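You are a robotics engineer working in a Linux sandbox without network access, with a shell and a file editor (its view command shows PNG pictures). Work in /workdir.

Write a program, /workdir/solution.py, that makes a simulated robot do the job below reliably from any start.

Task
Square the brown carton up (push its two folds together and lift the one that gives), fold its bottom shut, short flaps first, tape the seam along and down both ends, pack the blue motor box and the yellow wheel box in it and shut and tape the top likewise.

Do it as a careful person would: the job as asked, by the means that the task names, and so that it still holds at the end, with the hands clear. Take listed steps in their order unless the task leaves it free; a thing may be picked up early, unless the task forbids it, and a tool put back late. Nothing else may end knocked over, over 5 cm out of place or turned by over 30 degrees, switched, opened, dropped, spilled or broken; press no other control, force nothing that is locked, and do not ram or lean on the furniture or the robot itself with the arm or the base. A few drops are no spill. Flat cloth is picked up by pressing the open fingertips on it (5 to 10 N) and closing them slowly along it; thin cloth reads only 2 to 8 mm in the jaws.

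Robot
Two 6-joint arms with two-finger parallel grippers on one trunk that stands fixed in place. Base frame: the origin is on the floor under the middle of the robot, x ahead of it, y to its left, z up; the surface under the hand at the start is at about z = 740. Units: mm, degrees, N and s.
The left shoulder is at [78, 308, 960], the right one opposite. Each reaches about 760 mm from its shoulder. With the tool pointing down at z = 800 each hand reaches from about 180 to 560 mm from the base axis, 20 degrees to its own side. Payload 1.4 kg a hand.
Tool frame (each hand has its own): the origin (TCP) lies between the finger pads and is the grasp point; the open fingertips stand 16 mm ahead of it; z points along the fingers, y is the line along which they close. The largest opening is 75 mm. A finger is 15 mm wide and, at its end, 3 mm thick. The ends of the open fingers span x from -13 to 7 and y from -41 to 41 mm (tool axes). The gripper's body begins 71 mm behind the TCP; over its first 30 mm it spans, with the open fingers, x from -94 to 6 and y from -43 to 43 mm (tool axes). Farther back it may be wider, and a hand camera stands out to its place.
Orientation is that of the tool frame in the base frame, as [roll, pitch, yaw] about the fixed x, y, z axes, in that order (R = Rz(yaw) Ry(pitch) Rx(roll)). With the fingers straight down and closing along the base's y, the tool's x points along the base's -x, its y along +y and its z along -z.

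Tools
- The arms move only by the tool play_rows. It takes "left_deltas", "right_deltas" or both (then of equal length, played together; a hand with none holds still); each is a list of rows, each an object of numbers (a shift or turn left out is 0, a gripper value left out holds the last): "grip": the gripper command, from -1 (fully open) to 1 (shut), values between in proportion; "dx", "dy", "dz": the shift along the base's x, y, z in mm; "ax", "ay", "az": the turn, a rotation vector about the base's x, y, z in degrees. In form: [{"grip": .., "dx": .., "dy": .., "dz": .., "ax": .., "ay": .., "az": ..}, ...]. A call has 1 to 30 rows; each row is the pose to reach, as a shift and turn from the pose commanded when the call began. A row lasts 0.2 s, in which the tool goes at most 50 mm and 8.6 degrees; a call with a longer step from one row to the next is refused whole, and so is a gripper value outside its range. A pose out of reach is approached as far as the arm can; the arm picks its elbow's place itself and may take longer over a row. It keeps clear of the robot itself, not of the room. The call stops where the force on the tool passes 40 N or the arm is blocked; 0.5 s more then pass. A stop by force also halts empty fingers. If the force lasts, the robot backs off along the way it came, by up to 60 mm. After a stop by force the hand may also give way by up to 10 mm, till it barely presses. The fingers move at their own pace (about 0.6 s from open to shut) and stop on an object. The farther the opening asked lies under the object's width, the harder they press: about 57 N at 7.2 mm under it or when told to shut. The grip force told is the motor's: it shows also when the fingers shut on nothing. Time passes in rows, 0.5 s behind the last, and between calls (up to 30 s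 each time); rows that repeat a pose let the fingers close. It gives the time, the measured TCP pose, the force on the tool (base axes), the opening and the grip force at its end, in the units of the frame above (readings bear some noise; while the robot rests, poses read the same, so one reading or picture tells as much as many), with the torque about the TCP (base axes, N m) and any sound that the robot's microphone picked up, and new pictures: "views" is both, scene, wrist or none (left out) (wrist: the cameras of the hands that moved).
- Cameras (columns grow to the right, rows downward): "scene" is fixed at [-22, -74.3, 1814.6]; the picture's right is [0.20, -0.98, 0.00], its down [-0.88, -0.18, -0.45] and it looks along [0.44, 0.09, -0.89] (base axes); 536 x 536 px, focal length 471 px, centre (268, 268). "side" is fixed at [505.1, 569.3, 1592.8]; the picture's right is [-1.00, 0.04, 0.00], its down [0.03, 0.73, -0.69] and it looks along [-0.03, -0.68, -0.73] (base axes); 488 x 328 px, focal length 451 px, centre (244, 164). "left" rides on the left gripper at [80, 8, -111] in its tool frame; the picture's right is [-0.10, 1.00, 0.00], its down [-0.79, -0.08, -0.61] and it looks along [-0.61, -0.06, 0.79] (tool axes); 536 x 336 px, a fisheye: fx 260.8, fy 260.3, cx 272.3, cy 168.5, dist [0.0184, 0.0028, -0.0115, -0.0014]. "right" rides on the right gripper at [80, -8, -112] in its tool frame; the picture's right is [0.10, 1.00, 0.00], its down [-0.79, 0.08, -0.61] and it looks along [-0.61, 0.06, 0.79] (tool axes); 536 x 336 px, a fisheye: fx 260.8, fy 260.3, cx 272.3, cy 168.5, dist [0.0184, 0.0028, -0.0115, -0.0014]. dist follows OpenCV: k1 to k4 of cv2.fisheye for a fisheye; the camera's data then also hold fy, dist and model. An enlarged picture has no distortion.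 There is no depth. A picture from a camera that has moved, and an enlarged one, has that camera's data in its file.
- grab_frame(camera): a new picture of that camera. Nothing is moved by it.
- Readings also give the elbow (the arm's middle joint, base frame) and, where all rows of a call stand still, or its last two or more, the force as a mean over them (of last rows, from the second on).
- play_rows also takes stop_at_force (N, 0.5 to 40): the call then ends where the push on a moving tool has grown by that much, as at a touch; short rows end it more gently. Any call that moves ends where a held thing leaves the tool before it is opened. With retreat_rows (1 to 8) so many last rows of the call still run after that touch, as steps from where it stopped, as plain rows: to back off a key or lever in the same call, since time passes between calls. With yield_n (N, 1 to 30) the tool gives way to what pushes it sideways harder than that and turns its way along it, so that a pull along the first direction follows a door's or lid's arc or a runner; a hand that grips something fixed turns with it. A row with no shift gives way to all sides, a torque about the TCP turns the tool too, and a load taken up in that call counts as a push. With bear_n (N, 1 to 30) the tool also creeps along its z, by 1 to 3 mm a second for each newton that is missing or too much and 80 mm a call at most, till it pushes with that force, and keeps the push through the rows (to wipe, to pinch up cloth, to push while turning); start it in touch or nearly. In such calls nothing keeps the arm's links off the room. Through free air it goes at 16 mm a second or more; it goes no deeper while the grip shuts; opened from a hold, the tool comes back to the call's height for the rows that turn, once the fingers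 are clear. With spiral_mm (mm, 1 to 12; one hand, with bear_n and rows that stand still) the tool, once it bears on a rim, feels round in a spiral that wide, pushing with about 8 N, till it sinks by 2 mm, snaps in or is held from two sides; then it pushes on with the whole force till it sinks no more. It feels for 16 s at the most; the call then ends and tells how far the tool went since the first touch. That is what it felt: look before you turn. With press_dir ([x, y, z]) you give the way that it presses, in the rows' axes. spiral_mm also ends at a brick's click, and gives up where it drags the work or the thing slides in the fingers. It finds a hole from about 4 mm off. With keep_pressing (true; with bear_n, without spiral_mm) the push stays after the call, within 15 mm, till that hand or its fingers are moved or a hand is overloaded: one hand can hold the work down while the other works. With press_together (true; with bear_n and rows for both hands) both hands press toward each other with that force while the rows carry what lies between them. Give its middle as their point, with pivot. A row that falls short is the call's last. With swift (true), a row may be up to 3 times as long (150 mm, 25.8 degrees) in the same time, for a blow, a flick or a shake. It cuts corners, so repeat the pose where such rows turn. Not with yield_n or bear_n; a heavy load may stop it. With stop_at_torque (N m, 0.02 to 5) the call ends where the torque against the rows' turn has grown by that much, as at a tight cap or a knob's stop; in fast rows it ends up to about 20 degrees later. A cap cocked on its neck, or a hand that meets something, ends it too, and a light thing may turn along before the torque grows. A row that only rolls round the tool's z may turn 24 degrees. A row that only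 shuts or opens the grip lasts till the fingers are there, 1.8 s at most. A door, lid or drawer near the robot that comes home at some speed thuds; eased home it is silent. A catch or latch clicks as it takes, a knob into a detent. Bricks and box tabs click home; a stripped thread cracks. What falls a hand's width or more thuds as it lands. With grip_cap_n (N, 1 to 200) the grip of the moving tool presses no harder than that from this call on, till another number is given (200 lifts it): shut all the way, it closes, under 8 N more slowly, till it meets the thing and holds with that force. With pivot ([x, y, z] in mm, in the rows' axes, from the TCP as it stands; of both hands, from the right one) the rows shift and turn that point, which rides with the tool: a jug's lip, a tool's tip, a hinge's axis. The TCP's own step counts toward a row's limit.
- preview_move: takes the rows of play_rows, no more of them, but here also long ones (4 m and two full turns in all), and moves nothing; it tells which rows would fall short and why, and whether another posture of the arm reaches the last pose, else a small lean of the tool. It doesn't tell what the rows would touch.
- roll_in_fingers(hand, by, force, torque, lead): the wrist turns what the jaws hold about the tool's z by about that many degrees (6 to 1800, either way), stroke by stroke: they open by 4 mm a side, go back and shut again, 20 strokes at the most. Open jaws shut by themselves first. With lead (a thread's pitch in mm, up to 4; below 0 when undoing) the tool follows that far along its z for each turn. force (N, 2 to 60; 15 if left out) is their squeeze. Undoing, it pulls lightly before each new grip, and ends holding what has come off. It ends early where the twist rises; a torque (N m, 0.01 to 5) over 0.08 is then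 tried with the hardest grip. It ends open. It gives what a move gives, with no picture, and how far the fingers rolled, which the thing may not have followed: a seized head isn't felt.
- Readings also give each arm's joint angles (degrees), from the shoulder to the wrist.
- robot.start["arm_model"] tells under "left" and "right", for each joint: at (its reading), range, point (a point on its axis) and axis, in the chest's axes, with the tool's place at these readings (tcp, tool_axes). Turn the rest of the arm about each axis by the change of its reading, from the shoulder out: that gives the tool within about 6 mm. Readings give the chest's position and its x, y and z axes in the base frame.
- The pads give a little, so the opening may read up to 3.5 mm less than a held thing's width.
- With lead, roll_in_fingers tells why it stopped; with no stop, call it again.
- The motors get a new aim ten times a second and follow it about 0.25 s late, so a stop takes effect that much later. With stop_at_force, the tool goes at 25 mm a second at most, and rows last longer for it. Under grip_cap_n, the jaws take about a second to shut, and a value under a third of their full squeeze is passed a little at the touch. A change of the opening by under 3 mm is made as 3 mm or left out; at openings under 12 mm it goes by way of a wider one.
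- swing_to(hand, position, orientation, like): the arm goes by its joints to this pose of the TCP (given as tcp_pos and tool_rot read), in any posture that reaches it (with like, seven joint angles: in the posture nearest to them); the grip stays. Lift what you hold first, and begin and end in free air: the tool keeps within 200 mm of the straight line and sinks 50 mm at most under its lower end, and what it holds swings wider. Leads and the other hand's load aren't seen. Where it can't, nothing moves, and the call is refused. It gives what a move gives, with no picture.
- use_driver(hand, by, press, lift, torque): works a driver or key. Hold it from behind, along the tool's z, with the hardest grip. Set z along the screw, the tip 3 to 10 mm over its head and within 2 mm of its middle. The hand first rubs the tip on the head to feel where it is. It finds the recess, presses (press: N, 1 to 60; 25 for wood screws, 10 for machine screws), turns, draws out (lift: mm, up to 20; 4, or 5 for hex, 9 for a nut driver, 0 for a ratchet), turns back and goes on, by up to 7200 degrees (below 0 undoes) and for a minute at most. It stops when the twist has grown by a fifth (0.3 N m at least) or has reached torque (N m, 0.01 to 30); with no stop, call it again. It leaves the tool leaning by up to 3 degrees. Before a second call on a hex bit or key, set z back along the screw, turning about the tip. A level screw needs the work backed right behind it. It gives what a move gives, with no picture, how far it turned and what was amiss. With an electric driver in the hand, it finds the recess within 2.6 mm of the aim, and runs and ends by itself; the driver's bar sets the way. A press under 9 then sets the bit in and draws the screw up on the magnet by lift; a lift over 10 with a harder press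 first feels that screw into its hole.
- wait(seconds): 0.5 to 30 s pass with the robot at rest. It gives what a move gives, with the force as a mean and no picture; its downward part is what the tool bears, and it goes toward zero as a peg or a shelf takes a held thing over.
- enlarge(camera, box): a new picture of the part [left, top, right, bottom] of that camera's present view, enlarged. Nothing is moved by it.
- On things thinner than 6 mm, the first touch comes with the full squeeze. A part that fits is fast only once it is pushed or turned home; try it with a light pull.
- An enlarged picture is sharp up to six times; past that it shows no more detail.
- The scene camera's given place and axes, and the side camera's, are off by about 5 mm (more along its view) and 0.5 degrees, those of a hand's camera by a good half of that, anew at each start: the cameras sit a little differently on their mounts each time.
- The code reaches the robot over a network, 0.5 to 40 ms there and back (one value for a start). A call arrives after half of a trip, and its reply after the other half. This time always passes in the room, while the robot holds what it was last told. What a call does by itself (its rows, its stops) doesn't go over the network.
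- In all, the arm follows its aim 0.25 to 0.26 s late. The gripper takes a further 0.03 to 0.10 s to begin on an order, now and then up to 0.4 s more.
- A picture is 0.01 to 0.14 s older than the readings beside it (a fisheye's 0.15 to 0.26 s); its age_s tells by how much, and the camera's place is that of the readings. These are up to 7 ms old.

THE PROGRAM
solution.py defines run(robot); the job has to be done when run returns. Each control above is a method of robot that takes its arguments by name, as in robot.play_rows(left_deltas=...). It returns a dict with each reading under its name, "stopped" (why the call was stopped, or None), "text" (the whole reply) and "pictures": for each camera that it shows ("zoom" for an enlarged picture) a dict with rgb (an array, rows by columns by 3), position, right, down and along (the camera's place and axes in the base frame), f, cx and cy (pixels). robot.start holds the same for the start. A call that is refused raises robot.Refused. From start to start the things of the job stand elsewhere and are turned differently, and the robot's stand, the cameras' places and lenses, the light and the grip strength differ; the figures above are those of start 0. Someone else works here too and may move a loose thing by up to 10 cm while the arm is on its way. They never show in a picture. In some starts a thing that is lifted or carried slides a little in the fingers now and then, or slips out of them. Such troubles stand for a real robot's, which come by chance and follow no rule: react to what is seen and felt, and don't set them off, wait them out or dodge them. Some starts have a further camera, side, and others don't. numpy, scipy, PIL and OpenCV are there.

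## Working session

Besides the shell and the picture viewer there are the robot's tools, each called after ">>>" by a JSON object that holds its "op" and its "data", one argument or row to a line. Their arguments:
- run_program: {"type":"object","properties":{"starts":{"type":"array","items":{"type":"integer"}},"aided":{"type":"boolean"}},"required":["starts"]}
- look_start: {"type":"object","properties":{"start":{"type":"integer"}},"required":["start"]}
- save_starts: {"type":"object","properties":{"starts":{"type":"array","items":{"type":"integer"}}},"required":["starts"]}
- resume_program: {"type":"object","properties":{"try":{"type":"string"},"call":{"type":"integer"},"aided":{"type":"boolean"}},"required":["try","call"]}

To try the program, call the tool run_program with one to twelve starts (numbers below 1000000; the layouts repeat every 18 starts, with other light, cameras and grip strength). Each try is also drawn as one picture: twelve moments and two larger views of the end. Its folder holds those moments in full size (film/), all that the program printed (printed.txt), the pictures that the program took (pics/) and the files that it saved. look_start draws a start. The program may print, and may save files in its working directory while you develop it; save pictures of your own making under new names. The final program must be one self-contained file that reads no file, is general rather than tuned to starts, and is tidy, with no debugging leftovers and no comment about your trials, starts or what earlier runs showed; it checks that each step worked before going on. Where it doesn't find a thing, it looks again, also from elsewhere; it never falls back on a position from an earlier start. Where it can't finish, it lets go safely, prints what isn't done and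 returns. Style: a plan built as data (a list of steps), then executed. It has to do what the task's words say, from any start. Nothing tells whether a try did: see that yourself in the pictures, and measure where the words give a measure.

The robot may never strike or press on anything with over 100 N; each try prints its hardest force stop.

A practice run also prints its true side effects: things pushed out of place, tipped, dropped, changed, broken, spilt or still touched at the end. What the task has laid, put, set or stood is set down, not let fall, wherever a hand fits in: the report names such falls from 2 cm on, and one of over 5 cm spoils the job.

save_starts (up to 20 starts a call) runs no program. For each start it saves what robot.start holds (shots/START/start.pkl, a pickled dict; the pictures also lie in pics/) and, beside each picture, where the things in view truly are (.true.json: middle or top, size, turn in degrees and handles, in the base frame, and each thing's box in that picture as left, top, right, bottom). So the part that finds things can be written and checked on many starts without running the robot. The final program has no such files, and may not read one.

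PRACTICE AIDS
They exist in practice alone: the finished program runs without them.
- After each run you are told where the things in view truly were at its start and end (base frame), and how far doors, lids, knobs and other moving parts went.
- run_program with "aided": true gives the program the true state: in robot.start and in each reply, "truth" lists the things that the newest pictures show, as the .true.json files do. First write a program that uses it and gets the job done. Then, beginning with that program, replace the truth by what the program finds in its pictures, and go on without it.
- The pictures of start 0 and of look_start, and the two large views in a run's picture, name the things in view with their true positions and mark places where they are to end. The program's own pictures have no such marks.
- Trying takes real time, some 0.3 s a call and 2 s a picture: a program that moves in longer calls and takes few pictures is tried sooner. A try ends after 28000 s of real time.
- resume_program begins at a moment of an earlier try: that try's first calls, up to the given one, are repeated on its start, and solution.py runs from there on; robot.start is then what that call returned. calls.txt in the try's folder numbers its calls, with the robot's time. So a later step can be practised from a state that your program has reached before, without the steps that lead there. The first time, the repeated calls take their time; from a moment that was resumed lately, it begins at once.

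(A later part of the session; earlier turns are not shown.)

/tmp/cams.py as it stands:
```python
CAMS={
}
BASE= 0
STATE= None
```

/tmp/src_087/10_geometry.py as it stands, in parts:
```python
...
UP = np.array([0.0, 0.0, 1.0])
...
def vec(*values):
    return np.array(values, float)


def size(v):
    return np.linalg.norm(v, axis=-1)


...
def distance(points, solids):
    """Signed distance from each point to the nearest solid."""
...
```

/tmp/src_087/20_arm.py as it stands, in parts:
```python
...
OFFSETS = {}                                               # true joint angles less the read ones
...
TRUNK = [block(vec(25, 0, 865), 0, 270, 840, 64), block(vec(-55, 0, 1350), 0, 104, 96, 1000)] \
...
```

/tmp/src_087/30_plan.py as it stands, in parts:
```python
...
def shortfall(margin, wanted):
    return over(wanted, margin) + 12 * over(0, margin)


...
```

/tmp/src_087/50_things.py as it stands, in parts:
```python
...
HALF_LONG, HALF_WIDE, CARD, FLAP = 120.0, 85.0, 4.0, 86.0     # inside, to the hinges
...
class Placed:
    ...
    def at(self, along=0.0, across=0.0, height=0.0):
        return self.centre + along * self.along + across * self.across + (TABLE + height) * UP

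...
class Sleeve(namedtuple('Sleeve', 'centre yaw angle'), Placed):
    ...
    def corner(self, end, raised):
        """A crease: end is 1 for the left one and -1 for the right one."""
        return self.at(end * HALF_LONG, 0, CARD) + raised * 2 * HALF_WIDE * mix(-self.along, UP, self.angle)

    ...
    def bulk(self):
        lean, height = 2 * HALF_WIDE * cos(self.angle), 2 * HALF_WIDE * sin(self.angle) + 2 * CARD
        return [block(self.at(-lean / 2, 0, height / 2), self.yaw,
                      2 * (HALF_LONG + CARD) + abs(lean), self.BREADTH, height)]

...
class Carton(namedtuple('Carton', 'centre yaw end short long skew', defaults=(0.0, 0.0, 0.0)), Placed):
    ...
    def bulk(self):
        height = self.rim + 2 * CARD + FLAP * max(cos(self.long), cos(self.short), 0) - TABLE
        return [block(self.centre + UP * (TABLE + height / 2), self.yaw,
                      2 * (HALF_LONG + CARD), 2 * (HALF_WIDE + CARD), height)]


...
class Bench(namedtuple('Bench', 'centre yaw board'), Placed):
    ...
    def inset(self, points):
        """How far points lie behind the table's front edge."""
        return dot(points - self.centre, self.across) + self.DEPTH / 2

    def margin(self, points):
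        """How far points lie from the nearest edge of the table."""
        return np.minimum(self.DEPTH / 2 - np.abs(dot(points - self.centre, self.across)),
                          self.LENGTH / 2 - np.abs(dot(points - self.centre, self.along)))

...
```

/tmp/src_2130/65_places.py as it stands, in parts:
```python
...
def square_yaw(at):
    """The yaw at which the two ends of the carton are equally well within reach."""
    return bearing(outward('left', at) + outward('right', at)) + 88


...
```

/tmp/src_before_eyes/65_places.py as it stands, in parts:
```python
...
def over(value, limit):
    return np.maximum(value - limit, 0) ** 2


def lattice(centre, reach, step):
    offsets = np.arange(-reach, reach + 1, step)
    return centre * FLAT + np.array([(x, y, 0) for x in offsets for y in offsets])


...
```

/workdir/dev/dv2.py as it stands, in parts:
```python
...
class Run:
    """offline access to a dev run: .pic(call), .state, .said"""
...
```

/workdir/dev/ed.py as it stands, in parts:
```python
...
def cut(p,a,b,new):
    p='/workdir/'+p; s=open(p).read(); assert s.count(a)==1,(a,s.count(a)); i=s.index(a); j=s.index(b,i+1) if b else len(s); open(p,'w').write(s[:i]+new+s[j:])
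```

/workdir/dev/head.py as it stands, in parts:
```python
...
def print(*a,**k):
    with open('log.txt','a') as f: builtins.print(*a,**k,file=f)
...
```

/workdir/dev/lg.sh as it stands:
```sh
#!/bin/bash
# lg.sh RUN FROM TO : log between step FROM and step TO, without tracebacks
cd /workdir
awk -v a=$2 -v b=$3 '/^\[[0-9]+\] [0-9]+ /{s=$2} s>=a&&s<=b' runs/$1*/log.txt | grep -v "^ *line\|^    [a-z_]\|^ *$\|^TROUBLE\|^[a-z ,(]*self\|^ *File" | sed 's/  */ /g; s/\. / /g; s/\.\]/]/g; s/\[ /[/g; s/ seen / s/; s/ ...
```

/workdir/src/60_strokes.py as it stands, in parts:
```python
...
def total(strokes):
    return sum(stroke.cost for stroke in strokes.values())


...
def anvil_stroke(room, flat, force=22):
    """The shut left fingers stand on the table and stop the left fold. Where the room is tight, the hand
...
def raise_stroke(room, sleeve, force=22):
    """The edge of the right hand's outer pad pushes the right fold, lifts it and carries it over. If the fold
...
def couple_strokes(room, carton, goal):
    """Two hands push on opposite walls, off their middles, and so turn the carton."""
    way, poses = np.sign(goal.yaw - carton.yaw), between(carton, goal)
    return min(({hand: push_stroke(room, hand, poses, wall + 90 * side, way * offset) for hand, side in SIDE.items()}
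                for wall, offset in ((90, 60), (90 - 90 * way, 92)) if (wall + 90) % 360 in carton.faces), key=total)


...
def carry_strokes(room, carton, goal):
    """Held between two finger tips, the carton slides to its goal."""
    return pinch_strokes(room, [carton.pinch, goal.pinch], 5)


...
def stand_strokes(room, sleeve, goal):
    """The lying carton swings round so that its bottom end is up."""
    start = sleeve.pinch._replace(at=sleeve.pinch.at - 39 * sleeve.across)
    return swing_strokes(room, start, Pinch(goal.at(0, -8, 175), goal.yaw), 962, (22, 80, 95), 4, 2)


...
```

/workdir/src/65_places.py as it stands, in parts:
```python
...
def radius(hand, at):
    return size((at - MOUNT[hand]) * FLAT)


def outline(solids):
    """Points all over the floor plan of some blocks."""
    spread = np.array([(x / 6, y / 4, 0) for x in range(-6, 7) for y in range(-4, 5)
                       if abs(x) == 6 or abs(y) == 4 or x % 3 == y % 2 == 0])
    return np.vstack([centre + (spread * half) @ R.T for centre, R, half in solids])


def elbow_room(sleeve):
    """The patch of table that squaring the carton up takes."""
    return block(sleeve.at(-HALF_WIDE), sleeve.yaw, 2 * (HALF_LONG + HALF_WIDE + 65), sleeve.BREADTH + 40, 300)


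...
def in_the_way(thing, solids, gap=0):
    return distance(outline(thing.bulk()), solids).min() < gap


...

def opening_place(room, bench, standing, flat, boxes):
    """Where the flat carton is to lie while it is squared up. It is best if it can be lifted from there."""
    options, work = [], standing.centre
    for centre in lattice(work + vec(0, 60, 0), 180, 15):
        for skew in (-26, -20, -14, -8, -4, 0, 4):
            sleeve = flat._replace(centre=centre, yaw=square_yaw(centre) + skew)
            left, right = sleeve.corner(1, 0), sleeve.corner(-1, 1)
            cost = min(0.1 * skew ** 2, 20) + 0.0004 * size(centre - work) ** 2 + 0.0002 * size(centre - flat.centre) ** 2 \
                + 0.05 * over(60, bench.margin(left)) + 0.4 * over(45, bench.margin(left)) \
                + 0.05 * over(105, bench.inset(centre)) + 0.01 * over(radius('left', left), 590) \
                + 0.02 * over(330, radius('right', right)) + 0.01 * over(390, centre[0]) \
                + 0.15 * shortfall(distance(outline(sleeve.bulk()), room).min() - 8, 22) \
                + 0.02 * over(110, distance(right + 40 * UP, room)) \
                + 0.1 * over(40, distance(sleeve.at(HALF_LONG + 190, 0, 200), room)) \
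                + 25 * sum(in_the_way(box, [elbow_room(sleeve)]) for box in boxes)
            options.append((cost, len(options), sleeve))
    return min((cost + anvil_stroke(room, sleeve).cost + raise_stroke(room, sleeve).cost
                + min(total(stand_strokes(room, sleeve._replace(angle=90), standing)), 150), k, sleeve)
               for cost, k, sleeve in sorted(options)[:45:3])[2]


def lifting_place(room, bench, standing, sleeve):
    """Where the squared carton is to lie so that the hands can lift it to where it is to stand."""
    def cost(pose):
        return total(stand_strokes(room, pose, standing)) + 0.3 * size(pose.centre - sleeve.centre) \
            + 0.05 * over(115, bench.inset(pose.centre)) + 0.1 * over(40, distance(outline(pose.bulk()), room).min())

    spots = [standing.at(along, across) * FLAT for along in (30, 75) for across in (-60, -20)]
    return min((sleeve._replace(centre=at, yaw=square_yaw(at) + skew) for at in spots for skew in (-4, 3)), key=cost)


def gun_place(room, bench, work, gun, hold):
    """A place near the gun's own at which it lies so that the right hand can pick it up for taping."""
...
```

```bash
cd /workdir; cat > /tmp/e1.py <<'EOF'
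exec(open('/workdir/dev/ed.py').read())
cut('src/65_places.py','def opening_place(','def lifting_place(','''def opening_place(room, bench, standing, flat, boxes):
    """Where the flat carton is to lie while it is squared up. It is best if it can be lifted from there; where
    that leaves the left fingers no table to stand on, it lies askew."""
    def rough(sleeve):
        centre, left, right = sleeve.centre, sleeve.corner(1, 0), sleeve.corner(-1, 1)
        return min(0.1 * (sleeve.yaw - square_yaw(centre)) ** 2, 20) + 0.0004 * size(centre - standing.centre) ** 2 \\
            + 0.0002 * size(centre - flat.centre) ** 2 + 0.05 * over(60, bench.margin(left)) \\
            + 0.05 * over(105, bench.inset(centre)) + 0.01 * over(radius('left', left), 590) \\
            + 0.02 * over(330, radius('right', right)) + 0.01 * over(390, centre[0]) \\
            + 0.15 * shortfall(distance(outline(sleeve.bulk()), room).min() - 8, 22) \\
            + 0.02 * over(110, distance(right + 40 * UP, room)) \\
            + 25 * sum(in_the_way(box, [elbow_room(sleeve)]) for box in boxes)

    def footing(sleeve):
        return 0.4 * over(45, bench.margin(sleeve.corner(1, 0))) \\
            + 0.1 * over(40, distance(sleeve.at(HALF_LONG + 190, 0, 200), room))

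    def best(skews, terms, most):
        sleeves = [flat._replace(centre=centre, yaw=square_yaw(centre) + skew)
                   for centre in lattice(standing.centre + vec(0, 60, 0), 180, 15) for skew in skews]
        options = sorted((sum(term(sleeve) for term in terms), k, sleeve) for k, sleeve in enumerate(sleeves))
        return min((cost + anvil_stroke(room, sleeve).cost + raise_stroke(room, sleeve).cost
                    + min(total(stand_strokes(room, sleeve._replace(angle=90), standing)), most), k, sleeve)
                   for cost, k, sleeve in options[:60:4])[2]

    square = best((-8, -4, 0, 4), [rough], math.inf)
    if bench.margin(square.corner(1, 0)) > 36:
        return square
    return best((-26, -20, -14, -8, -4, 0, 4), [rough, footing], 150)


''')
EOF
python /tmp/e1.py; grep -n "^import\|^from" src/*.py; bash dev/mk2.sh 17; sed -i 's/x=f"{int(d.split(.start.)\[1\])%18} old {o.centre\[:2\]} {o.yaw:.0f} new/x=f"{int(d.split(chr(115)+chr(116)+chr(97)+chr(114)+chr(116))[1])%18} old {o.centre[:2]} {o.yaw:.0f} oe {bench.margin(o.corner(1,0)):.0f} new/' /tmp/t9.py; (timeout 170 python /tmp/t9.py 088_start137 085_start108 085_start110 084_start105 085_start125 > /tmp/a.txt 2>&1 & timeout 170 python /tmp/t9.py 085_start118 088_start138 085_start122 084_start91 > /tmp/b.txt 2>&1; wait); cat /tmp/a.txt /tmp/b.txt
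```

```text
src/10_geometry.py:6:import contextlib
src/10_geometry.py:7:import itertools
src/10_geometry.py:8:import math
src/10_geometry.py:9:from collections import namedtuple
src/10_geometry.py:11:import cv2
src/10_geometry.py:12:import numpy as np
src/10_geometry.py:13:from scipy.optimize import least_squares
src/10_geometry.py:14:from scipy.spatial.transform import Rotation
11 old [456. 119.] 103 oe 12 new [396.  74.] 75 edge 36 a/r 23 36 gap 21 stand -66 t85 lift [437.9  15.2] 92 m [-4, 3] c157 t18 couple 6 shove 6
0 old [ 435. -100.] 71 oe 46 new [ 435. -100.] 71 edge 41 a/r 16 18 gap 14 stand 7 t17
2 old [408. -67.] 74 oe 43 new [408. -67.] 74 edge 36 a/r 17 18 gap 3 stand 7 t28
10 old [459. 107.] 98 oe 15 new [429.  77.] 69 edge 56 a/r 22 31 gap 27 stand -72 t74 lift [430.1  48.4] 96 m [8, 2] c81 t6 couple 7 shove 4
12 old [444. 119.] 95 oe 15 new [414.  89.] 76 edge 37 a/r 23 29 gap 17 stand -47 t75 lift [428.6  60.1] 97 m [11, 3] c65 t7 couple 8 shove 7
```

```bash
cd /workdir; cat dev/mk2.sh; bash dev/mk2.sh "9,loud=(5,6)"; tail -5 solution.py
```

```text
#!/bin/bash
# mk2.sh EXP [RUN CALL]: solution.py = src/*.py + dev/head.py + dev/EXP.py
cd /workdir
python3 - <<Q > /tmp/cams.py
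import pickle,json,glob,os
state=None; call=int('0$3'); cams={}
if '$2':
    d=glob.glob('runs/$2*')[0]; i=int(d.split('start')[1])
    state=[e for e in json.load(open(d+'/state.json')) if e[0]==call][-1][1]
    for c in ('scene','side'):
        for f in sorted(glob.glob(d+f'/pics/*{c}.json'))[:1]+glob.glob(f'shots/{i}/pics/*{c}.json')[:1]:
            cams.setdefault(c,json.load(open(f)))
print('CAMS={')
for c,p in cams.items():
    print(repr(c),':dict(',','.join(f"{k}=np.array({p[k]})" for k in ('position','right','down','along')),f",f={p['f']},cx={p['cx']},cy={p['cy']},hw={(int(2*p['cy']),int(2*p['cx']))}),")
print('}')
print('BASE=',call); print('STATE=',state)
Q
cat src/*.py /tmp/cams.py dev/head.py > solution.py
if [ -f dev/$1.py ]; then cat dev/$1.py >> solution.py; else echo "def run(robot): Dev(robot).steps($1)" >> solution.py; fi
                if not s.perform(title,lambda s,*a:getattr(s,f.__name__)(*a),*a): shout('GAVE UP in',k); return
            except Exception as e:
                print(traceback.format_exc()[-900:]); shout('CRASH in',k,title,':',repr(e)); s.st('now'); s.peek(force=True); return
        s.keep(last); shout(f'[{s.r.n}] end t={s.hands.read.get("t",0):.0f}')
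def run(robot): Dev(robot).steps(9,loud=(5,6))
```

>>> {"op": "run_program", "data": {
  "starts": [137,122,138,118],
  "aided": true
}}

```text
start 137: the program ran to its end; ended at 714 s after 305 calls; force stops 1, the hardest at 40 N; side effects: none; picture: runs/089_start137/film.png
truly, at the start (base frame, mm): brown carton middle [285.0, -114.0, 742.0], turned -130.0 degrees; blue motor box middle [506.0, 4.0, 764.0], turned -145.0 degrees; brown carton inside top [251.0, -86.0, 828.0], turned -130.0 degrees; yellow wheel box middle [434.0, 81.0, 760.0], turned -8.0 degrees; brown carton back top flap middle [247.0, -305.0, 752.0], turned to 0.0 degrees (shut 90.0, open 0.0); leaflet middle [498.0, -383.0, 873.0], turned -135.0 degrees; brown carton back wall middle [176.0, -245.0, 752.0], turned to 178.0 degrees (shut 90.0, open 0.0); brown carton front top flap middle [357.0, -175.0, 742.0], turned to 0.0 degrees (shut 90.0, open 0.0); brown carton left top flap middle [376.0, -145.0, 749.0], turned to 0.0 degrees (shut 90.0, open 0.0); brown carton left wall middle [307.0, -88.0, 749.0], turned to 2.0 degrees (shut 90.0, open 0.0); brown carton back bottom flap middle [104.0, -184.0, 752.0], turned to 0.0 degrees (shut 90.0, open 0.0); brown carton front bottom flap middle [213.0, -54.0, 742.0], turned to 0.0 degrees (shut 90.0, open 0.0); brown carton left bottom flap middle [239.0, -30.0, 749.0], turned to 0.0 degrees (shut 90.0, open 0.0); red tape gun middle [31.0, -442.0, 769.0], turned -47.0 degrees
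truly, at the end (base frame, mm): brown carton middle [399.0, 39.0, 742.0], turned -105.0 degrees; blue motor box middle [-128.0, -618.0, 764.0], turned 59.0 degrees; brown carton inside top [356.0, 51.0, 828.0], turned -105.0 degrees; yellow wheel box middle [214.0, -590.0, 760.0], turned -64.0 degrees; brown carton left bottom flap middle [338.0, 156.0, 825.0], turned to 6.6 degrees (shut 90.0, open 0.0); leaflet middle [498.0, -383.0, 873.0], turned -135.0 degrees; brown carton back bottom flap middle [298.0, 24.0, 911.0], turned to -1.2 degrees (shut 90.0, open 0.0); brown carton left wall middle [426.0, 137.0, 827.0], turned to 75.7 degrees (shut 90.0, open 0.0); brown carton right wall middle [361.0, -98.0, 826.0], turned to 75.7 degrees (shut 90.0, open 0.0); brown carton right bottom flap middle [275.0, -75.0, 825.0], turned to -0.0 degrees (shut 90.0, open 0.0); brown carton back wall middle [388.0, -1.0, 910.0], turned to 104.3 degrees (shut 90.0, open 0.0); brown carton right top flap middle [448.0, -122.0, 825.0], turned to -0.1 degrees (shut 90.0, open 0.0); brown carton left top flap middle [512.0, 113.0, 827.0], turned to 0.0 degrees (shut 90.0, open 0.0); brown carton front bottom flap middle [309.0, 64.0, 742.0], turned to 0.0 degrees (shut 90.0, open 0.0); red tape gun middle [31.0, -442.0, 769.0], turned -47.0 degrees; brown carton back top flap middle [479.0, -26.0, 910.0], turned to 0.4 degrees (shut 90.0, open 0.0)
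truly, parts that move: brown carton back top flap turns from 90 (shut) to 0 (open) degrees: 0 at the start, 0 to 0.5 on the way, 0.4 at the end; brown carton back wall turns from 90 (shut) to 0 (open) degrees: 178 at the start, 45 to 178 on the way, 104.3 at the end; brown carton front top flap turns from 90 (shut) to 0 (open) degrees: 0 at the start, 0 to 0.6 on the way, 0.6 at the end; brown carton left top flap turns from 90 (shut) to 0 (open) degrees: 0 at the start, 0 to 0 on the way, 0 at the end; brown carton left wall turns from 90 (shut) to 0 (open) degrees: 2 at the start, 2 to 135 on the way, 75.7 at the end; brown carton back bottom flap turns from 90 (shut) to 0 (open) degrees: 0 at the start, -3.6 to 0 on the way, -1.2 at the end; brown carton front bottom flap turns from 90 (shut) to 0 (open) degrees: 0 at the start, -2.3 to 0.1 on the way, 0 at the end; brown carton left bottom flap turns from 90 (shut) to 0 (open) degrees: 0 at the start, 0 to 13.7 on the way, 6.6 at the end
GAVE UP in 6

start 122: the program ran to its end; ended at 998 s after 474 calls; force stops 0; side effects: none; picture: runs/089_start122/film.png
truly, at the start (base frame, mm): brown carton middle [293.0, -173.0, 742.0], turned -135.0 degrees; blue motor box middle [461.0, -76.0, 764.0], turned 36.0 degrees; brown carton inside top [262.0, -142.0, 828.0], turned -135.0 degrees; yellow wheel box middle [556.0, 36.0, 760.0], turned 117.0 degrees; brown carton left top flap middle [382.0, -212.0, 749.0], turned to 0.0 degrees (shut 90.0, open 0.0); brown carton front top flap middle [360.0, -240.0, 742.0], turned to 0.0 degrees (shut 90.0, open 0.0); brown carton left wall middle [318.0, -148.0, 749.0], turned to 2.0 degrees (shut 90.0, open 0.0); brown carton back top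 flap middle [240.0, -360.0, 752.0], turned to 0.0 degrees (shut 90.0, open 0.0); brown carton left bottom flap middle [255.0, -85.0, 749.0], turned to 0.0 degrees (shut 90.0, open 0.0); brown carton back wall middle [173.0, -293.0, 752.0], turned to 178.0 degrees (shut 90.0, open 0.0); brown carton front bottom flap middle [227.0, -107.0, 742.0], turned to 0.0 degrees (shut 90.0, open 0.0); leaflet middle [445.0, -445.0, 873.0], turned -135.0 degrees; brown carton back bottom flap middle [107.0, -227.0, 752.0], turned to 0.0 degrees (shut 90.0, open 0.0)
truly, at the end (base frame, mm): brown carton middle [417.0, -132.0, 876.0], turned -44.0 degrees; blue motor box middle [-11.0, -691.0, 764.0], turned -102.0 degrees; brown carton inside top [477.0, -70.0, 921.0], turned -44.0 degrees; yellow wheel box middle [-107.0, -634.0, 765.0], turned 62.0 degrees; leaflet middle [445.0, -445.0, 873.0], turned -135.0 degrees; brown carton front bottom flap middle [441.0, -108.0, 953.0], turned to 53.2 degrees (shut 90.0, open 0.0); brown carton left wall middle [392.0, 13.0, 876.0], turned to 87.7 degrees (shut 90.0, open 0.0); brown carton left bottom flap middle [422.0, -19.0, 922.0], turned to 91.5 degrees (shut 90.0, open 0.0); brown carton front top flap middle [417.0, -132.0, 783.0], turned to 1.1 degrees (shut 90.0, open 0.0); brown carton right bottom flap middle [537.0, -126.0, 922.0], turned to 92.0 degrees (shut 90.0, open 0.0); red tape gun middle [6.0, -495.0, 769.0], turned -35.0 degrees; brown carton left top flap middle [392.0, 13.0, 787.0], turned to -0.0 degrees (shut 90.0, open 0.0); brown carton right wall middle [567.0, -157.0, 876.0], turned to 87.7 degrees (shut 90.0, open 0.0); brown carton back bottom flap middle [518.0, -37.0, 953.0], turned to 53.2 degrees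 (shut 90.0, open 0.0); brown carton back wall middle [542.0, -12.0, 876.0], turned to 92.3 degrees (shut 90.0, open 0.0); brown carton right top flap middle [567.0, -157.0, 787.0], turned to 0.0 degrees (shut 90.0, open 0.0)
truly, parts that move: brown carton left top flap turns from 90 (shut) to 0 (open) degrees: 0 at the start, 0 to 0 on the way, -0 at the end; brown carton front top flap turns from 90 (shut) to 0 (open) degrees: 0 at the start, 0 to 2.3 on the way, 1.1 at the end; brown carton left wall turns from 90 (shut) to 0 (open) degrees: 2 at the start, 2 to 135 on the way, 87.7 at the end; brown carton back top flap turns from 90 (shut) to 0 (open) degrees: 0 at the start, 0 to 1.6 on the way, 0.8 at the end; brown carton left bottom flap turns from 90 (shut) to 0 (open) degrees: 0 at the start, 0 to 150.8 on the way, 91.5 at the end; brown carton back wall turns from 90 (shut) to 0 (open) degrees: 178 at the start, 45 to 178 on the way, 92.3 at the end; brown carton front bottom flap turns from 90 (shut) to 0 (open) degrees: 0 at the start, -0.3 to 90.3 on the way, 53.2 at the end; brown carton back bottom flap turns from 90 (shut) to 0 (open) degrees: 0 at the start, -0.7 to 90.3 on the way, 53.2 at the end
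[474] end t=998

start 138: the program ran to its end; ended at 645 s after 303 calls; force stops 0; side effects: none; picture: runs/089_start138/film.png
truly, at the start (base frame, mm): brown carton middle [329.0, -138.0, 742.0], turned -135.0 degrees; blue motor box middle [595.0, 54.0, 764.0], turned -35.0 degrees; brown carton inside top [297.0, -106.0, 828.0], turned -135.0 degrees; yellow wheel box middle [549.0, -30.0, 760.0], turned -58.0 degrees; leaflet middle [480.0, -409.0, 873.0], turned -135.0 degrees; brown carton front top flap middle [395.0, -204.0, 742.0], turned to 0.0 degrees (shut 90.0, open 0.0); brown carton back top flap middle [275.0, -324.0, 752.0], turned to 0.0 degrees (shut 90.0, open 0.0); brown carton left top flap middle [417.0, -177.0, 749.0], turned to 0.0 degrees (shut 90.0, open 0.0); brown carton back wall middle [209.0, -258.0, 752.0], turned to 178.0 degrees (shut 90.0, open 0.0); brown carton left wall middle [354.0, -113.0, 749.0], turned to 2.0 degrees (shut 90.0, open 0.0); brown carton front bottom flap middle [262.0, -72.0, 742.0], turned to 0.0 degrees (shut 90.0, open 0.0); brown carton left bottom flap middle [290.0, -49.0, 749.0], turned to 0.0 degrees (shut 90.0, open 0.0); brown carton back bottom flap middle [142.0, -192.0, 752.0], turned to 0.0 degrees (shut 90.0, open 0.0); red tape gun middle [41.0, -460.0, 769.0], turned -35.0 degrees
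truly, at the end (base frame, mm): brown carton middle [394.0, -85.0, 876.0], turned -37.0 degrees; blue motor box middle [0.0, -673.0, 764.0], turned -67.0 degrees; brown carton inside top [446.0, -16.0, 921.0], turned -37.0 degrees; yellow wheel box middle [121.0, -726.0, 760.0], turned -85.0 degrees; brown carton left wall middle [352.0, 56.0, 876.0], turned to 87.7 degrees (shut 90.0, open 0.0); brown carton left bottom flap middle [385.0, 28.0, 923.0], turned to 90.0 degrees (shut 90.0, open 0.0); leaflet middle [480.0, -409.0, 873.0], turned -135.0 degrees; brown carton back bottom flap middle [483.0, 22.0, 953.0], turned to 52.8 degrees (shut 90.0, open 0.0); brown carton left top flap middle [352.0, 56.0, 787.0], turned to 0.0 degrees (shut 90.0, open 0.0); brown carton front bottom flap middle [415.0, -57.0, 953.0], turned to 53.2 degrees (shut 90.0, open 0.0); brown carton back wall middle [504.0, 50.0, 876.0], turned to 92.3 degrees (shut 90.0, open 0.0); red tape gun middle [41.0, -460.0, 769.0], turned -35.0 degrees; brown carton right bottom flap middle [513.0, -64.0, 920.0], turned to 94.8 degrees (shut 90.0, open 0.0); brown carton back top flap middle [503.0, 49.0, 783.0], turned to 0.6 degrees (shut 90.0, open 0.0); brown carton front top flap middle [394.0, -85.0, 783.0], turned to 0.8 degrees (shut 90.0, open 0.0)
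truly, parts that move: brown carton front top flap turns from 90 (shut) to 0 (open) degrees: 0 at the start, 0 to 0.8 on the way, 0.8 at the end; brown carton back top flap turns from 90 (shut) to 0 (open) degrees: 0 at the start, 0 to 1.5 on the way, 0.6 at the end; brown carton left top flap turns from 90 (shut) to 0 (open) degrees: 0 at the start, 0 to 0 on the way, 0 at the end; brown carton back wall turns from 90 (shut) to 0 (open) degrees: 178 at the start, 45 to 178 on the way, 92.3 at the end; brown carton left wall turns from 90 (shut) to 0 (open) degrees: 2 at the start, 2 to 135.1 on the way, 87.7 at the end; brown carton front bottom flap turns from 90 (shut) to 0 (open) degrees: 0 at the start, -0.9 to 90.3 on the way, 53.2 at the end; brown carton left bottom flap turns from 90 (shut) to 0 (open) degrees: 0 at the start, 0 to 148.1 on the way, 90 at the end; brown carton back bottom flap turns from 90 (shut) to 0 (open) degrees: 0 at the start, 0 to 89.9 on the way, 52.8 at the end
[303] end t=644

start 118: the program ran to its end; ended at 616 s after 293 calls; force stops 0; side effects: none; picture: runs/089_start118/film.png
truly, at the start (base frame, mm): brown carton middle [329.0, -138.0, 742.0], turned -135.0 degrees; blue motor box middle [629.0, -71.0, 764.0], turned -54.0 degrees; brown carton inside top [297.0, -106.0, 828.0], turned -135.0 degrees; yellow wheel box middle [393.0, 88.0, 760.0], turned 136.0 degrees; leaflet middle [480.0, -409.0, 873.0], turned -135.0 degrees; brown carton front top flap middle [395.0, -204.0, 742.0], turned to 0.0 degrees (shut 90.0, open 0.0); brown carton back top flap middle [275.0, -324.0, 752.0], turned to 0.0 degrees (shut 90.0, open 0.0); brown carton left top flap middle [417.0, -177.0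, 749.0], turned to 0.0 degrees (shut 90.0, open 0.0); brown carton left wall middle [354.0, -113.0, 749.0], turned to 2.0 degrees (shut 90.0, open 0.0); brown carton back wall middle [209.0, -258.0, 752.0], turned to 178.0 degrees (shut 90.0, open 0.0); brown carton front bottom flap middle [262.0, -72.0, 742.0], turned to 0.0 degrees (shut 90.0, open 0.0); brown carton left bottom flap middle [290.0, -49.0, 749.0], turned to 0.0 degrees (shut 90.0, open 0.0); brown carton back bottom flap middle [142.0, -192.0, 752.0], turned to 0.0 degrees (shut 90.0, open 0.0); red tape gun middle [41.0, -460.0, 769.0], turned -35.0 degrees
truly, at the end (base frame, mm): brown carton middle [420.0, -101.0, 876.0], turned -35.0 degrees; blue motor box middle [238.0, -628.0, 764.0], turned -71.0 degrees; brown carton inside top [469.0, -29.0, 921.0], turned -35.0 degrees; yellow wheel box middle [66.0, -725.0, 760.0], turned 90.0 degrees; leaflet middle [480.0, -409.0, 873.0], turned -135.0 degrees; brown carton left wall middle [372.0, 38.0, 876.0], turned to 87.7 degrees (shut 90.0, open 0.0); brown carton left bottom flap middle [406.0, 12.0, 923.0], turned to 90.0 degrees (shut 90.0, open 0.0); brown carton front bottom flap middle [439.0, -72.0, 953.0], turned to 53.2 degrees (shut 90.0, open 0.0); red tape gun middle [41.0, -460.0, 769.0], turned -35.0 degrees; brown carton left top flap middle [372.0, 38.0, 787.0], turned to 0.0 degrees (shut 90.0, open 0.0); brown carton back bottom flap middle [504.0, 10.0, 953.0], turned to 53.1 degrees (shut 90.0, open 0.0); brown carton front top flap middle [420.0, -100.0, 783.0], turned to 1.4 degrees (shut 90.0, open 0.0); brown carton back wall middle [524.0, 39.0, 876.0], turned to 92.3 degrees (shut 90.0, open 0.0); brown carton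 right bottom flap middle [537.0, -75.0, 918.0], turned to 96.4 degrees (shut 90.0, open 0.0); brown carton right wall middle [572.0, -100.0, 876.0], turned to 87.7 degrees (shut 90.0, open 0.0); brown carton back top flap middle [524.0, 38.0, 783.0], turned to 0.2 degrees (shut 90.0, open 0.0)
truly, parts that move: brown carton front top flap turns from 90 (shut) to 0 (open) degrees: 0 at the start, 0 to 1.8 on the way, 1.4 at the end; brown carton back top flap turns from 90 (shut) to 0 (open) degrees: 0 at the start, -0.1 to 1.6 on the way, 0.2 at the end; brown carton left top flap turns from 90 (shut) to 0 (open) degrees: 0 at the start, 0 to 0 on the way, 0 at the end; brown carton left wall turns from 90 (shut) to 0 (open) degrees: 2 at the start, 2 to 135.1 on the way, 87.7 at the end; brown carton back wall turns from 90 (shut) to 0 (open) degrees: 178 at the start, 45 to 178 on the way, 92.3 at the end; brown carton front bottom flap turns from 90 (shut) to 0 (open) degrees: 0 at the start, -1.4 to 90.3 on the way, 53.2 at the end; brown carton left bottom flap turns from 90 (shut) to 0 (open) degrees: 0 at the start, 0 to 146.7 on the way, 90 at the end; brown carton back bottom flap turns from 90 (shut) to 0 (open) degrees: 0 at the start, -3.1 to 90.3 on the way, 53.1 at the end
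[293] end t=615
```

```bash
cd /workdir; bash dev/lg.sh 089_start137 5 7 170 | head -90; echo ------; bash dev/lg.sh 089_start122 5 9 150 | grep -iv "^ *move\|^ *play" | head -120
```

```text
[138] 5 square the carton up t=311
 [142] carton [395 53] 72 [2] s0.98 h0.97 ERR [-7 -6] -0.4 w 2/2 T 0/0/-/0 t0 <<<
 margins {'l': (23, 5), 'r': (36, 4)}
 [149] still [395 55] 72 [2] s0.97 h0.96 ERR [-7 -4] -0.3 <<<
 [154] table |l p[426 188 749] e[19 -7 17] F[3 0 7] w0 |r p[319 -212 769] e[-3 3 7] F[2 -3 16] w74 
 h 8.2 after 8
 span 386.2
 [164] push |l p[419 185 747] e[49 24 14] F[5 12 10] w0 |r p[339 -170 850] e[-19 -31 -20] F[-2 -13 4] w75 
 x1 [410 68] 73 w 26/26 T 0/0/0/0 t0
 STOP stopped in row 6 (right hand): the force on the tool passed its limit at 40 N (the readings are from after the stop); the commanded pose is now the measured one ['s
Could not square the carton up: stopped in row 6 (right hand): the force on the tool passed its limit at 40 N (the readings are from after the stop); the commanded pose i
 [171] now |l p[430 196 752] e[0 0 0] F[0 5 1] w0 |r p[382 -13 939] e[0 0 0] F[0 -2 12] w75 
 x2 [400 47] 72 w 102/102 T 0/0/0/0 t0
 [183] carton [392 57] 74 [60] s0.98 h0.93 ERR [-5 -8] -0.4 w 61/61 T 0/0/-/0 t1 <<<
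 margins {'l': (23, 5), 'r': (27, 3)}
 [200] carton [391 54] 74 [60] s0.98 h0.93 ERR [-6 -11] -0.1 w 61/61 T 0/0/-/0 t1 <<<
 margins {'l': (23, 5), 'r': (27, 3)}
 [211] over relief 0 |l p[443 306 804] e[-4 32 -16] F[0 17 -10] w0 |r p[391 62 871] e[-14 -27 1] F[-2 -23 28] w75 
 x3 [405 59] 76 w 135/135 T 0/0/0/0 t3
 [220] carton [392 46] 74 [92] s0.98 h0.93 ERR [-5 -3] -1.0 w 93/93 T 0/0/-/0 t0
[220] 6 stand it with its bottom up t=445
 shove_strokes
 margins {'l': (7, 30)}
 [225] still [391 43] 74 [92] s0.98 h0.94 ERR [-7 -6] -1.0 <<<
 [235] carton [389 30] 74 [76] s0.98 h0.92 ERR [-7 -9] -0.8 w 75/75 T 0/0/-/0 t0 <<<
 carry_strokes
 margins {'l': (-23, 411), 'r': (5, 50)}
Could not stand it with its bottom up: the hands cannot reach there.
 [235] now |l p[268 304 1033] e[-2 -3 -3] F[1 1 2] w0 |r p[274 -346 1049] e[-0 3 -7] F[0 0 0] w75 
 x4 [399 39] 75 w 75/75 T 0/0/-/0 t0
 [245] carton [389 31] 75 [76] s0.98 h0.92 ERR [-6 -8] -0.3 w 75/75 T 0/0/-/0 t0 <<<
 carry_strokes
 margins {'l': (-22, 392), 'r': (6, 23)}
Could not stand it with its bottom up: the hands cannot reach there.
 [245] now |l p[268 305 1034] e[-2 -2 -2] F[-2 -2 0] w14 |r p[273 -346 1050] e[-1 2 -7] F[-1 1 -1] w75 
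 x5 [399 39] 75 w 75/75 T 0/0/-/0 t0
 [255] carton [387 30] 75 [76] s0.98 h0.92 ERR [-8 -9] -0.4 w 75/75 T 0/0/-/0 t0 <<<
 carry_strokes
 margins {'l': (-20, 356), 'r': (6, 23)}
Could not stand it with its bottom up: the hands cannot reach there.
 [255] now |l p[267 304 1033] e[-3 -3 -3] F[-0 0 -0] w28 |r p[273 -348 1050] e[-1 1 -7] F[0 -1 1] w75 
 x6 [399 39] 75 w 75/75 T 0/0/-/0 t0
 [265] carton [388 30] 75 [76] s0.98 h0.93 ERR [-7 -9] -0.6 w 75/75 T 0/0/-/0 t0 <<<
 carry_strokes
 margins {'l': (-22, 396), 'r': (6, 23)}
Could not stand it with its bottom up: the hands cannot reach there.
 [265] now |l p[267 305 1034] e[-4 -2 -2] F[-1 -1 -1] w42 |r p[274 -347 1049] e[-0 1 -8] F[-0 1 -2] w75 
 x7 [399 39] 75 w 75/75 T 0/0/-/0 t0
 [275] carton [389 31] 74 [76] s0.98 h0.92 ERR [-7 -8] -1.4 w 75/75 T 0/0/-/0 t0 <<<
 carry_strokes
 margins {'l': (-27, 522), 'r': (6, 25)}
Could not stand it with its bottom up: the hands cannot reach there.
 [275] now |l p[267 305 1033] e[-4 -3 -3] F[-1 -0 -0] w56 |r p[273 -348 1049] e[-1 1 -7] F[1 -0 -1] w75 
 x8 [399 39] 75 w 75/75 T 0/0/-/0 t0
 [285] carton [388 32] 75 [76] s0.98 h0.92 ERR [-8 -7] 0.1 w 75/75 T 0/0/-/0 t0 <<<
 carry_strokes
 margins {'l': (-20, 352), 'r': (6, 23)}
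Could not stand it with its bottom up: the hands cannot reach there.
 [285] now |l p[266 305 1032] e[-4 -3 -4] F[0 -1 -1] w70 |r p[274 -348 1050] e[-0 0 -6] F[-1 1 -1] w75 
 x9 [399 39] 75 w 75/75 T 0/0/-/0 t0
 [295] carton [389 37] 75 [76] s0.98 h0.93 ERR [-6 -2] -0.4 w 75/75 T 0/0/-/0 t0
 carry_strokes
 margins {'l': (-29, 587), 'r': (6, 24)}
Could not stand it with its bottom up: the hands cannot reach there.
 [295] now |l p[267 305 1034] e[-3 -2 -2] F[0 -1 -1] w75 |r p[274 -348 1049] e[-1 -0 -7] F[0 0 -1] w75 
 x10 [399 39] 75 w 75/75 T 0/0/-/0 t0
 [305] carton [388 30] 74 [76] s0.98 h0.92 ERR [-7 -9] -1.0 w 75/75 T 0/0/-/0 t0 <<<
GAVE UP in 6
------
[204] 5 square the carton up t=461
 [208] carton [455 85] 91 [2] s0.99 h0.96 ERR [1 2] -0.4 w 2/2 T 0/-/-/- t0
 margins {'l': (22, 5), 'r': (21, 5)}
 [220] table |l p[442 223 753] e[24 -5 23] F[-2 2 13] w0 |r p[444 -190 766] e[9 1 8] F[-3 0 17] w74 
 h 9.4 after 8
 span 320.9
 [230] push |l p[434 204 753] e[31 15 16] F[-1 9 12] w0 |r p[435 -101 863] e[0 0 0] F[-1 -0 -1] w75 
 x2 [462 75] 93 w 2/2 T 0/0/0/0 t0
 [239] carton [450 74] 93 [2] s0.99 h0.96 ERR [0 3] -0.3 w 2/2 T 0/-/-/- t0
 [243] carton [452 75] 93 [2] s0.99 h0.96 ERR [2 3] -0.3 w 2/2 T 0/-/-/- t0
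 margins {'l': (22, 7), 'r': (18, 6)}
 [254] table |l p[435 216 751] e[20 -5 23] F[-1 1 11] w0 |r p[450 -199 766] e[10 2 10] F[-4 -1 18] w74 
 h 7.1 after 8
 span 389.5
 [264] push |l p[433 211 751] e[36 24 13] F[-5 18 18] w0 |r p[449 -156 840] e[20 -46 -18] F[0 -17 4] w75 
 x3 [462 82] 93 w 25/25 T 0/0/0/0 t0
 [275] over relief 0 |l p[432 325 807] e[0 24 -13] F[0 12 -8] w0 |r p[449 97 878] e[9 -23 13] F[-4 -19 25] w75 
 x4 [480 79] 99 w 135/135 T 0/0/0/0 t1
 [284] carton [464 75] 99 [92] s0.99 h0.93 ERR [3 7] 1.2 w 93/93 T 0/-/-/0 t0
[284] 6 stand it with its bottom up t=583
 carry_strokes
 margins {'l': (2, 114), 'r': (7, 17)}
 [303] carton [461 49] 89 [76] s0.99 h0.93 ERR [4 1] 0.0 w 74/74 T 0/0/-/0 t0
 carry_strokes
 margins {'l': (1, 94), 'r': (5, 72)}
 [320] carton [458 30] 92 [76] s0.99 h0.92 ERR [5 -4] 0.3 w 68/68 T 0/0/-/0 t0
 margins {'l': (-5, 139), 'r': (0, 83)}
Could not stand it with its bottom up: the hands cannot reach there.
 [320] now |l p[266 297 1032] e[0 -0 -0] F[1 1 -0] w0 |r p[267 -380 1028] e[-0 1 1] F[0 -2 1] w0 
 x5 [465 36] 92 w 68/68 T 0/0/-/0 t0
 [328] carton [458 30] 92 [76] s0.99 h0.92 ERR [5 -4] -0.0 w 68/68 T 0/0/-/0 t0
 carry_strokes
 margins {'l': (1, 96), 'r': (3, 40)}
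 [336] still [458 26] 90 [76] s0.99 h0.95 ERR [4 -8] -1.8 <<<
 [347] carton [463 28] 86 [76] s0.99 h0.93 ERR [4 -2] 0.4 w 70/70 T 0/0/-/0 t0
 margins {'l': (0, 167), 'r': (0, 53)}
 [358] pinched |l p[432 150 829] e[9 7 -1] F[-0 11 3] w0 |r p[414 -130 832] e[6 -7 -2] F[-0 -12 2] w0 
 [360] hanging |l p[475 87 961] e[6 4 -2] F[-1 8 -0] w0 |r p[444 -188 965] e[2 -3 -1] F[-2 -5 0] w0 
 x6 [470 -52] 84 w 80/80 T 0/0/0/0 t88
 [369] carton [463 -52] 84 ['bottom', 0, 0, -12] s0.98 h0.89 ERR [4 4] 0.3 w 79/79 T 0/0/0/- t90
[369] 7 fold the short bottom flaps t=794
 flap_strokes
 [392] carton [467 -52] 84 ['bottom', 0, 0, 0] s0.97 h0.88 ERR [3 4] 1.0 w 91/91 T 0/0/0/- t90
 margins {'l': (1, 49), 'r': (2, 27)}
 [405] half |l p[449 17 994] e[3 4 1] F[-4 4 2] w40 |r p[436 -118 995] e[1 -4 1] F[-5 -3 2] w39 
 [406] short |l p[450 29 901] e[-1 -15 8] F[7 -7 10] w40 |r p[437 -130 899] e[-0 11 3] F[-7 1 1] w39 
 [414] carton [465 -54] 84 ['bottom', 80, 0, 0] s0.97 h0.93 ERR [3 3] 0.1 w 88/88 T 0/0/1/- t90
 short [[5, 95], [45, 95]]
[414] 8 fold the long bottom flaps t=881
 wing_strokes
 [434] carton [468 -54] 138 ['bottom', 80, 0, 0] s0.94 h0.92 ERR [3 4] -0.3 w 87/87 T 0/0/1/- t90
 [443] still [508 -29] 136 ['bottom', 80, 0, 0] s0.84 h0.84 ERR [9 9] -0.6 <<<
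 [454] carton [468 -70] 137 ['bottom', 80, 0, 0] s0.94 h0.92 ERR [4 5] 0.1 w 87/87 T 0/0/1/- t90
 [466] long |l p[487 -41 941] e[11 -11 23] F[0 1 8] w0 |r p[444 -95 943] e[15 9 20] F[-1 -1 7] w0 
 [474] carton [472 -72] 135 ['bottom', 90, 53, 0] s0.93 h0.92 ERR [4 3] -0.6 w 87/87 T 0/0/1/- t90
 long [[75, 95], [85, 95]]
 shift 0
[474] end t=998
```

```bash
cd /workdir; grep -n "def square_up" src/70_job.py; sed -n '/def bring/,/def fold_short/p' src/70_job.py
```

```text
415:    def square_up(self):
    def bring(self, pose, within, degrees=5):
        """Shifts the opened carton to within some distance of a pose, turns it to that, and squares it."""
        for moves in range(8):
            here = self.carton
            goal = here._replace(centre=pose.centre, yaw=pose.yaw)
            if same_place(here, goal, within + 2 * moves, degrees + moves / 2) and here.gaping * abs(here.skew) < 7 + moves:
                return
            ways = [(couple_strokes, here._replace(yaw=goal.yaw)), (carry_strokes, goal)]
            if size(here.centre - goal.centre) >= within + 2 * moves:
                ways = [(carry_strokes, goal._replace(yaw=square_yaw(goal.centre))), (shove_strokes, shoved(here, goal)[1]),
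                        (couple_strokes, here._replace(yaw=square_yaw(here.centre)))]
            ways = [(flap_strokes, goal)] * here.gaping + [(wing_strokes, goal)] * here.winged \
                + [way for way in ways if not same_place(here, way[1])]
            plan, goal = next((way for way in ways if tightest(way[0](self.room(), here, way[1])) > 3 - self.leeway), ways[0])
            self.log(plan.__name__)  #dev
            strokes = self.approach(lambda: plan(self.room(), self.carton, goal))
            self.carton, self.maybe = goal, [self.carton]
            self.act(strokes, 7)
            self.inspect()
        raise Trouble('the carton does not come to its place')

    # ---- flaps and tape

    def spread_long(self):
        """Bends the long flaps outwards, since one that leans in stands in the way of the short ones."""
        self.bring(self.carton._replace(centre=self.work, yaw=self.tape_yaw), 25, 12)
        strokes = self.approach(lambda: spread_strokes(self.room(), self.carton))
        self.play(strokes, 1, 5, pace=6, rest=10)
        self.st('spread'); self.peek(force=True)  #dev
        self.play(strokes, 5, pace=8)
        self.jammed = False
        self.inspect()

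    def fold_short(self):
```

```bash
cd /workdir; sed -n '/def stand_up/,/def bring/p' src/70_job.py; sed -n '/^def couple_strokes/,/^def [a-z_]*(room, carton, goal)/p' src/60_strokes.py | head -40; grep -n "leeway" src/*.py; sed -n '/^def shoved/,/^def stand/p' src/60_strokes.py | head -70; cat > /tmp/t10.py <<'EOF'
exec(open('/workdir/dev/dv2.py').read())
S=Run('089_start137').states; s=S[-1][1]; print(S[-1][0], s['step'], s['carton'])
bench=s['bench']; OFFSETS.update(s['OFFSETS']); G=s['folding']['bottom']
room=TRUNK+bench.bulk()+s['gun'].bulk()
here=s['carton']._replace(centre=vec(389,30,0),yaw=74,angle=76)
print('G',G.centre,G.yaw,'sq',square_yaw(here.centre))
for y in (80,86,92,98):
    st=couple_strokes(room,here,here._replace(yaw=y)); print('couple',y,{k:round(v.margin) for k,v in st.items()})
for c in ((438,15),(430,48),(420,30),(400,10)):
  for y in (74,84,94):
    g=here._replace(centre=vec(*c,0),yaw=y); st=carry_strokes(room,here,g); print('carry',c,y,{k:round(v.margin) for k,v in st.items()},flush=True)
EOF
timeout 60 python /tmp/t10.py
```

```text
    def stand_up(self):
        if isinstance(self.carton, Sleeve):
            self.square_up()
            goal = self.folding['bottom']
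            if tightest(stand_strokes(self.room(), self.carton, goal)) < 1:
                self.bring(lifting_place(self.room(), self.bench, goal, self.carton), 25, 3)
            self.swing(stand_strokes, goal)

    def turn_over(self):
        """Swings the carton round, and feels that its open top is up, which its outline does not tell."""
        if self.carton.end == 'bottom':
            self.bring(place_for(lambda room, carton: flip_strokes(room, carton, self.upright),
                                 self.room(), self.bench, self.work, 'bottom'), 25)
        if self.carton.end != 'top':
            self.swing(flip_strokes, self.upright)
        hand, probe = min(((hand, probe_stroke(self.room(), self.carton, hand)) for hand in SIDE), key=lambda way: way[1].cost)
        self.start({hand: probe})
        self.play({hand: probe}, 1, 2, rest=1)
        sunk = self.sink(hand, 36)
        self.play({hand: probe}, 0, 1, pace=15)
        self.log('sunk', sunk)  #dev
        if sunk < 36:
            shut = self.carton._replace(end='bottom', short=90, long=90)
            self.carton = shut if tape_seen(self.pictures, shut).sum() > 4 else Tumbled(shut.centre, shut.yaw, 90)
            raise Trouble('the carton did not swing right round')

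    def bring(self, pose, within, degrees=5):
def couple_strokes(room, carton, goal):
    """Two hands push on opposite walls, off their middles, and so turn the carton."""
    way, poses = np.sign(goal.yaw - carton.yaw), between(carton, goal)
    return min(({hand: push_stroke(room, hand, poses, wall + 90 * side, way * offset) for hand, side in SIDE.items()}
                for wall, offset in ((90, 60), (90 - 90 * way, 92)) if (wall + 90) % 360 in carton.faces), key=total)


def shoved(carton, goal):
    """The wall on which a push brings the carton nearest to a goal, and the carton after that push."""
    gain, wall = max((dot(goal.centre - carton.centre, heading(carton.yaw + wall)), wall) for wall in carton.faces)
    return wall, carton._replace(centre=carton.centre + gain * heading(carton.yaw + wall))


def shove_strokes(room, carton, goal):
src/70_job.py:27:        self.leeway = 3
src/70_job.py:69:        if clear < least - self.leeway:
src/70_job.py:80:        if tightest(strokes) < -self.leeway:
src/70_job.py:529:            plan, goal = next((way for way in ways if tightest(way[0](self.room(), here, way[1])) > 3 - self.leeway), ways[0])
src/70_job.py:578:        if tape_stroke(self.room(self.gun), self.carton, self.hold).margin < 2 - self.leeway:
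src/70_job.py:790:        for attempt, self.leeway in enumerate(LEEWAYS):
def shoved(carton, goal):
    """The wall on which a push brings the carton nearest to a goal, and the carton after that push."""
    gain, wall = max((dot(goal.centre - carton.centre, heading(carton.yaw + wall)), wall) for wall in carton.faces)
    return wall, carton._replace(centre=carton.centre + gain * heading(carton.yaw + wall))


def shove_strokes(room, carton, goal):
    """One hand pushes on the middle of a wall, which shifts the carton towards its goal."""
    wall, goal = shoved(carton, goal)
    return min(({hand: push_stroke(room, hand, between(carton, goal), wall, 0)} for hand in SIDE), key=total)


def pinch_stroke(room, hand, way, force, askew, share, lean):
    first, last, side = way[0], way[-1], SIDE[hand]
    moves = [(first, 40, 45, 0), (first, 0, 18, 0), (first, 0, 0, 0), *((pinch, 0, 0, force) for pinch in way),
             (last, 0, 0, 0), (last, 0, 20, 0), (last, 30, 50, 0)]

    def station(pinch, rise, gap, push):
        out = side * heading(pinch.yaw)
        return Station(pinch.at + (rise - side * askew) * UP + (HALF_LONG + CARD + 2 + gap) * out,
                       axes(-out, heading(pinch.yaw + 90)), -push * out, spin=-side * share * pinch.spin)

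    return aim(hand, [station(*move) for move in moves], room, lean=(lean, lean, 120),
               drift=vec(1, 1, not last.spin), rounds=14)


def pinch_strokes(room, way, force, askew=0):
    """Shut finger tips press on the carton's end walls like an axle, take it along a way and let go. They grip
    only while they stand nearly square to the walls. Each spins as much of the way's spin as its wrist allows.
    With the left one lower and the right one higher by askew, they also press a lying carton towards square."""
    def best(hand):
        strokes = []
        for lean, share in itertools.product((12, 16), (1, 0.75, 0.45, 0) if way[-1].spin else (1,)):
            stroke = pinch_stroke(room, hand, way, force, askew, share, lean)
            strokes.append(stroke._replace(cost=stroke.cost + 100 * (1 - share) + 12 * (lean - 12)))
            if stroke.margin > 4:
                break
        return min(strokes, key=lambda stroke: stroke.cost)

    return {hand: best(hand) for hand in SIDE}


def carry_strokes(room, carton, goal):
    """Held between two finger tips, the carton slides to its goal."""
    return pinch_strokes(room, [carton.pinch, goal.pinch], 5)


def swing_strokes(room, start, end, height, spins, force, askew=0):
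    """Lifted off its middle, the carton tips over its far edge and swings round. The wrists keep pace with it,
    since the finger tips would else brake it and creep along its walls."""
    way = [pinch._replace(at=pinch.at + lift * (height - pinch.at[2]) * UP, spin=spin) for pinch, lift, spin
           in zip((start, start, start, end, end), (0, 1 / 3, 1, 1, 0), (0, *spins, spins[-1]))]
    return pinch_strokes(room, way, force, askew)


def stand_strokes(room, sleeve, goal):
220 6 Sleeve(centre=array([392.4,  46.3,   0. ]), yaw=74.0939030276803, angle=92)
G [456. -16.   0.] 86.5289303850696 sq 90.85614458595633
couple 80 {'left': 13, 'right': -23}
couple 86 {'left': 13, 'right': -23}
couple 92 {'left': 14, 'right': -24}
couple 98 {'left': 14, 'right': -24}
carry (438, 15) 74 {'left': -42, 'right': 12}
carry (438, 15) 84 {'left': -25, 'right': 9}
carry (438, 15) 94 {'left': -24, 'right': 1}
carry (430, 48) 74 {'left': -70, 'right': 14}
carry (430, 48) 84 {'left': -23, 'right': 12}
carry (430, 48) 94 {'left': -25, 'right': 7}
carry (420, 30) 74 {'left': -46, 'right': 12}
carry (420, 30) 84 {'left': -20, 'right': 9}
carry (420, 30) 94 {'left': -25, 'right': 7}
carry (400, 10) 74 {'left': -20, 'right': 12}
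carry (400, 10) 84 {'left': -24, 'right': 7}
carry (400, 10) 94 {'left': -24, 'right': 5}
```

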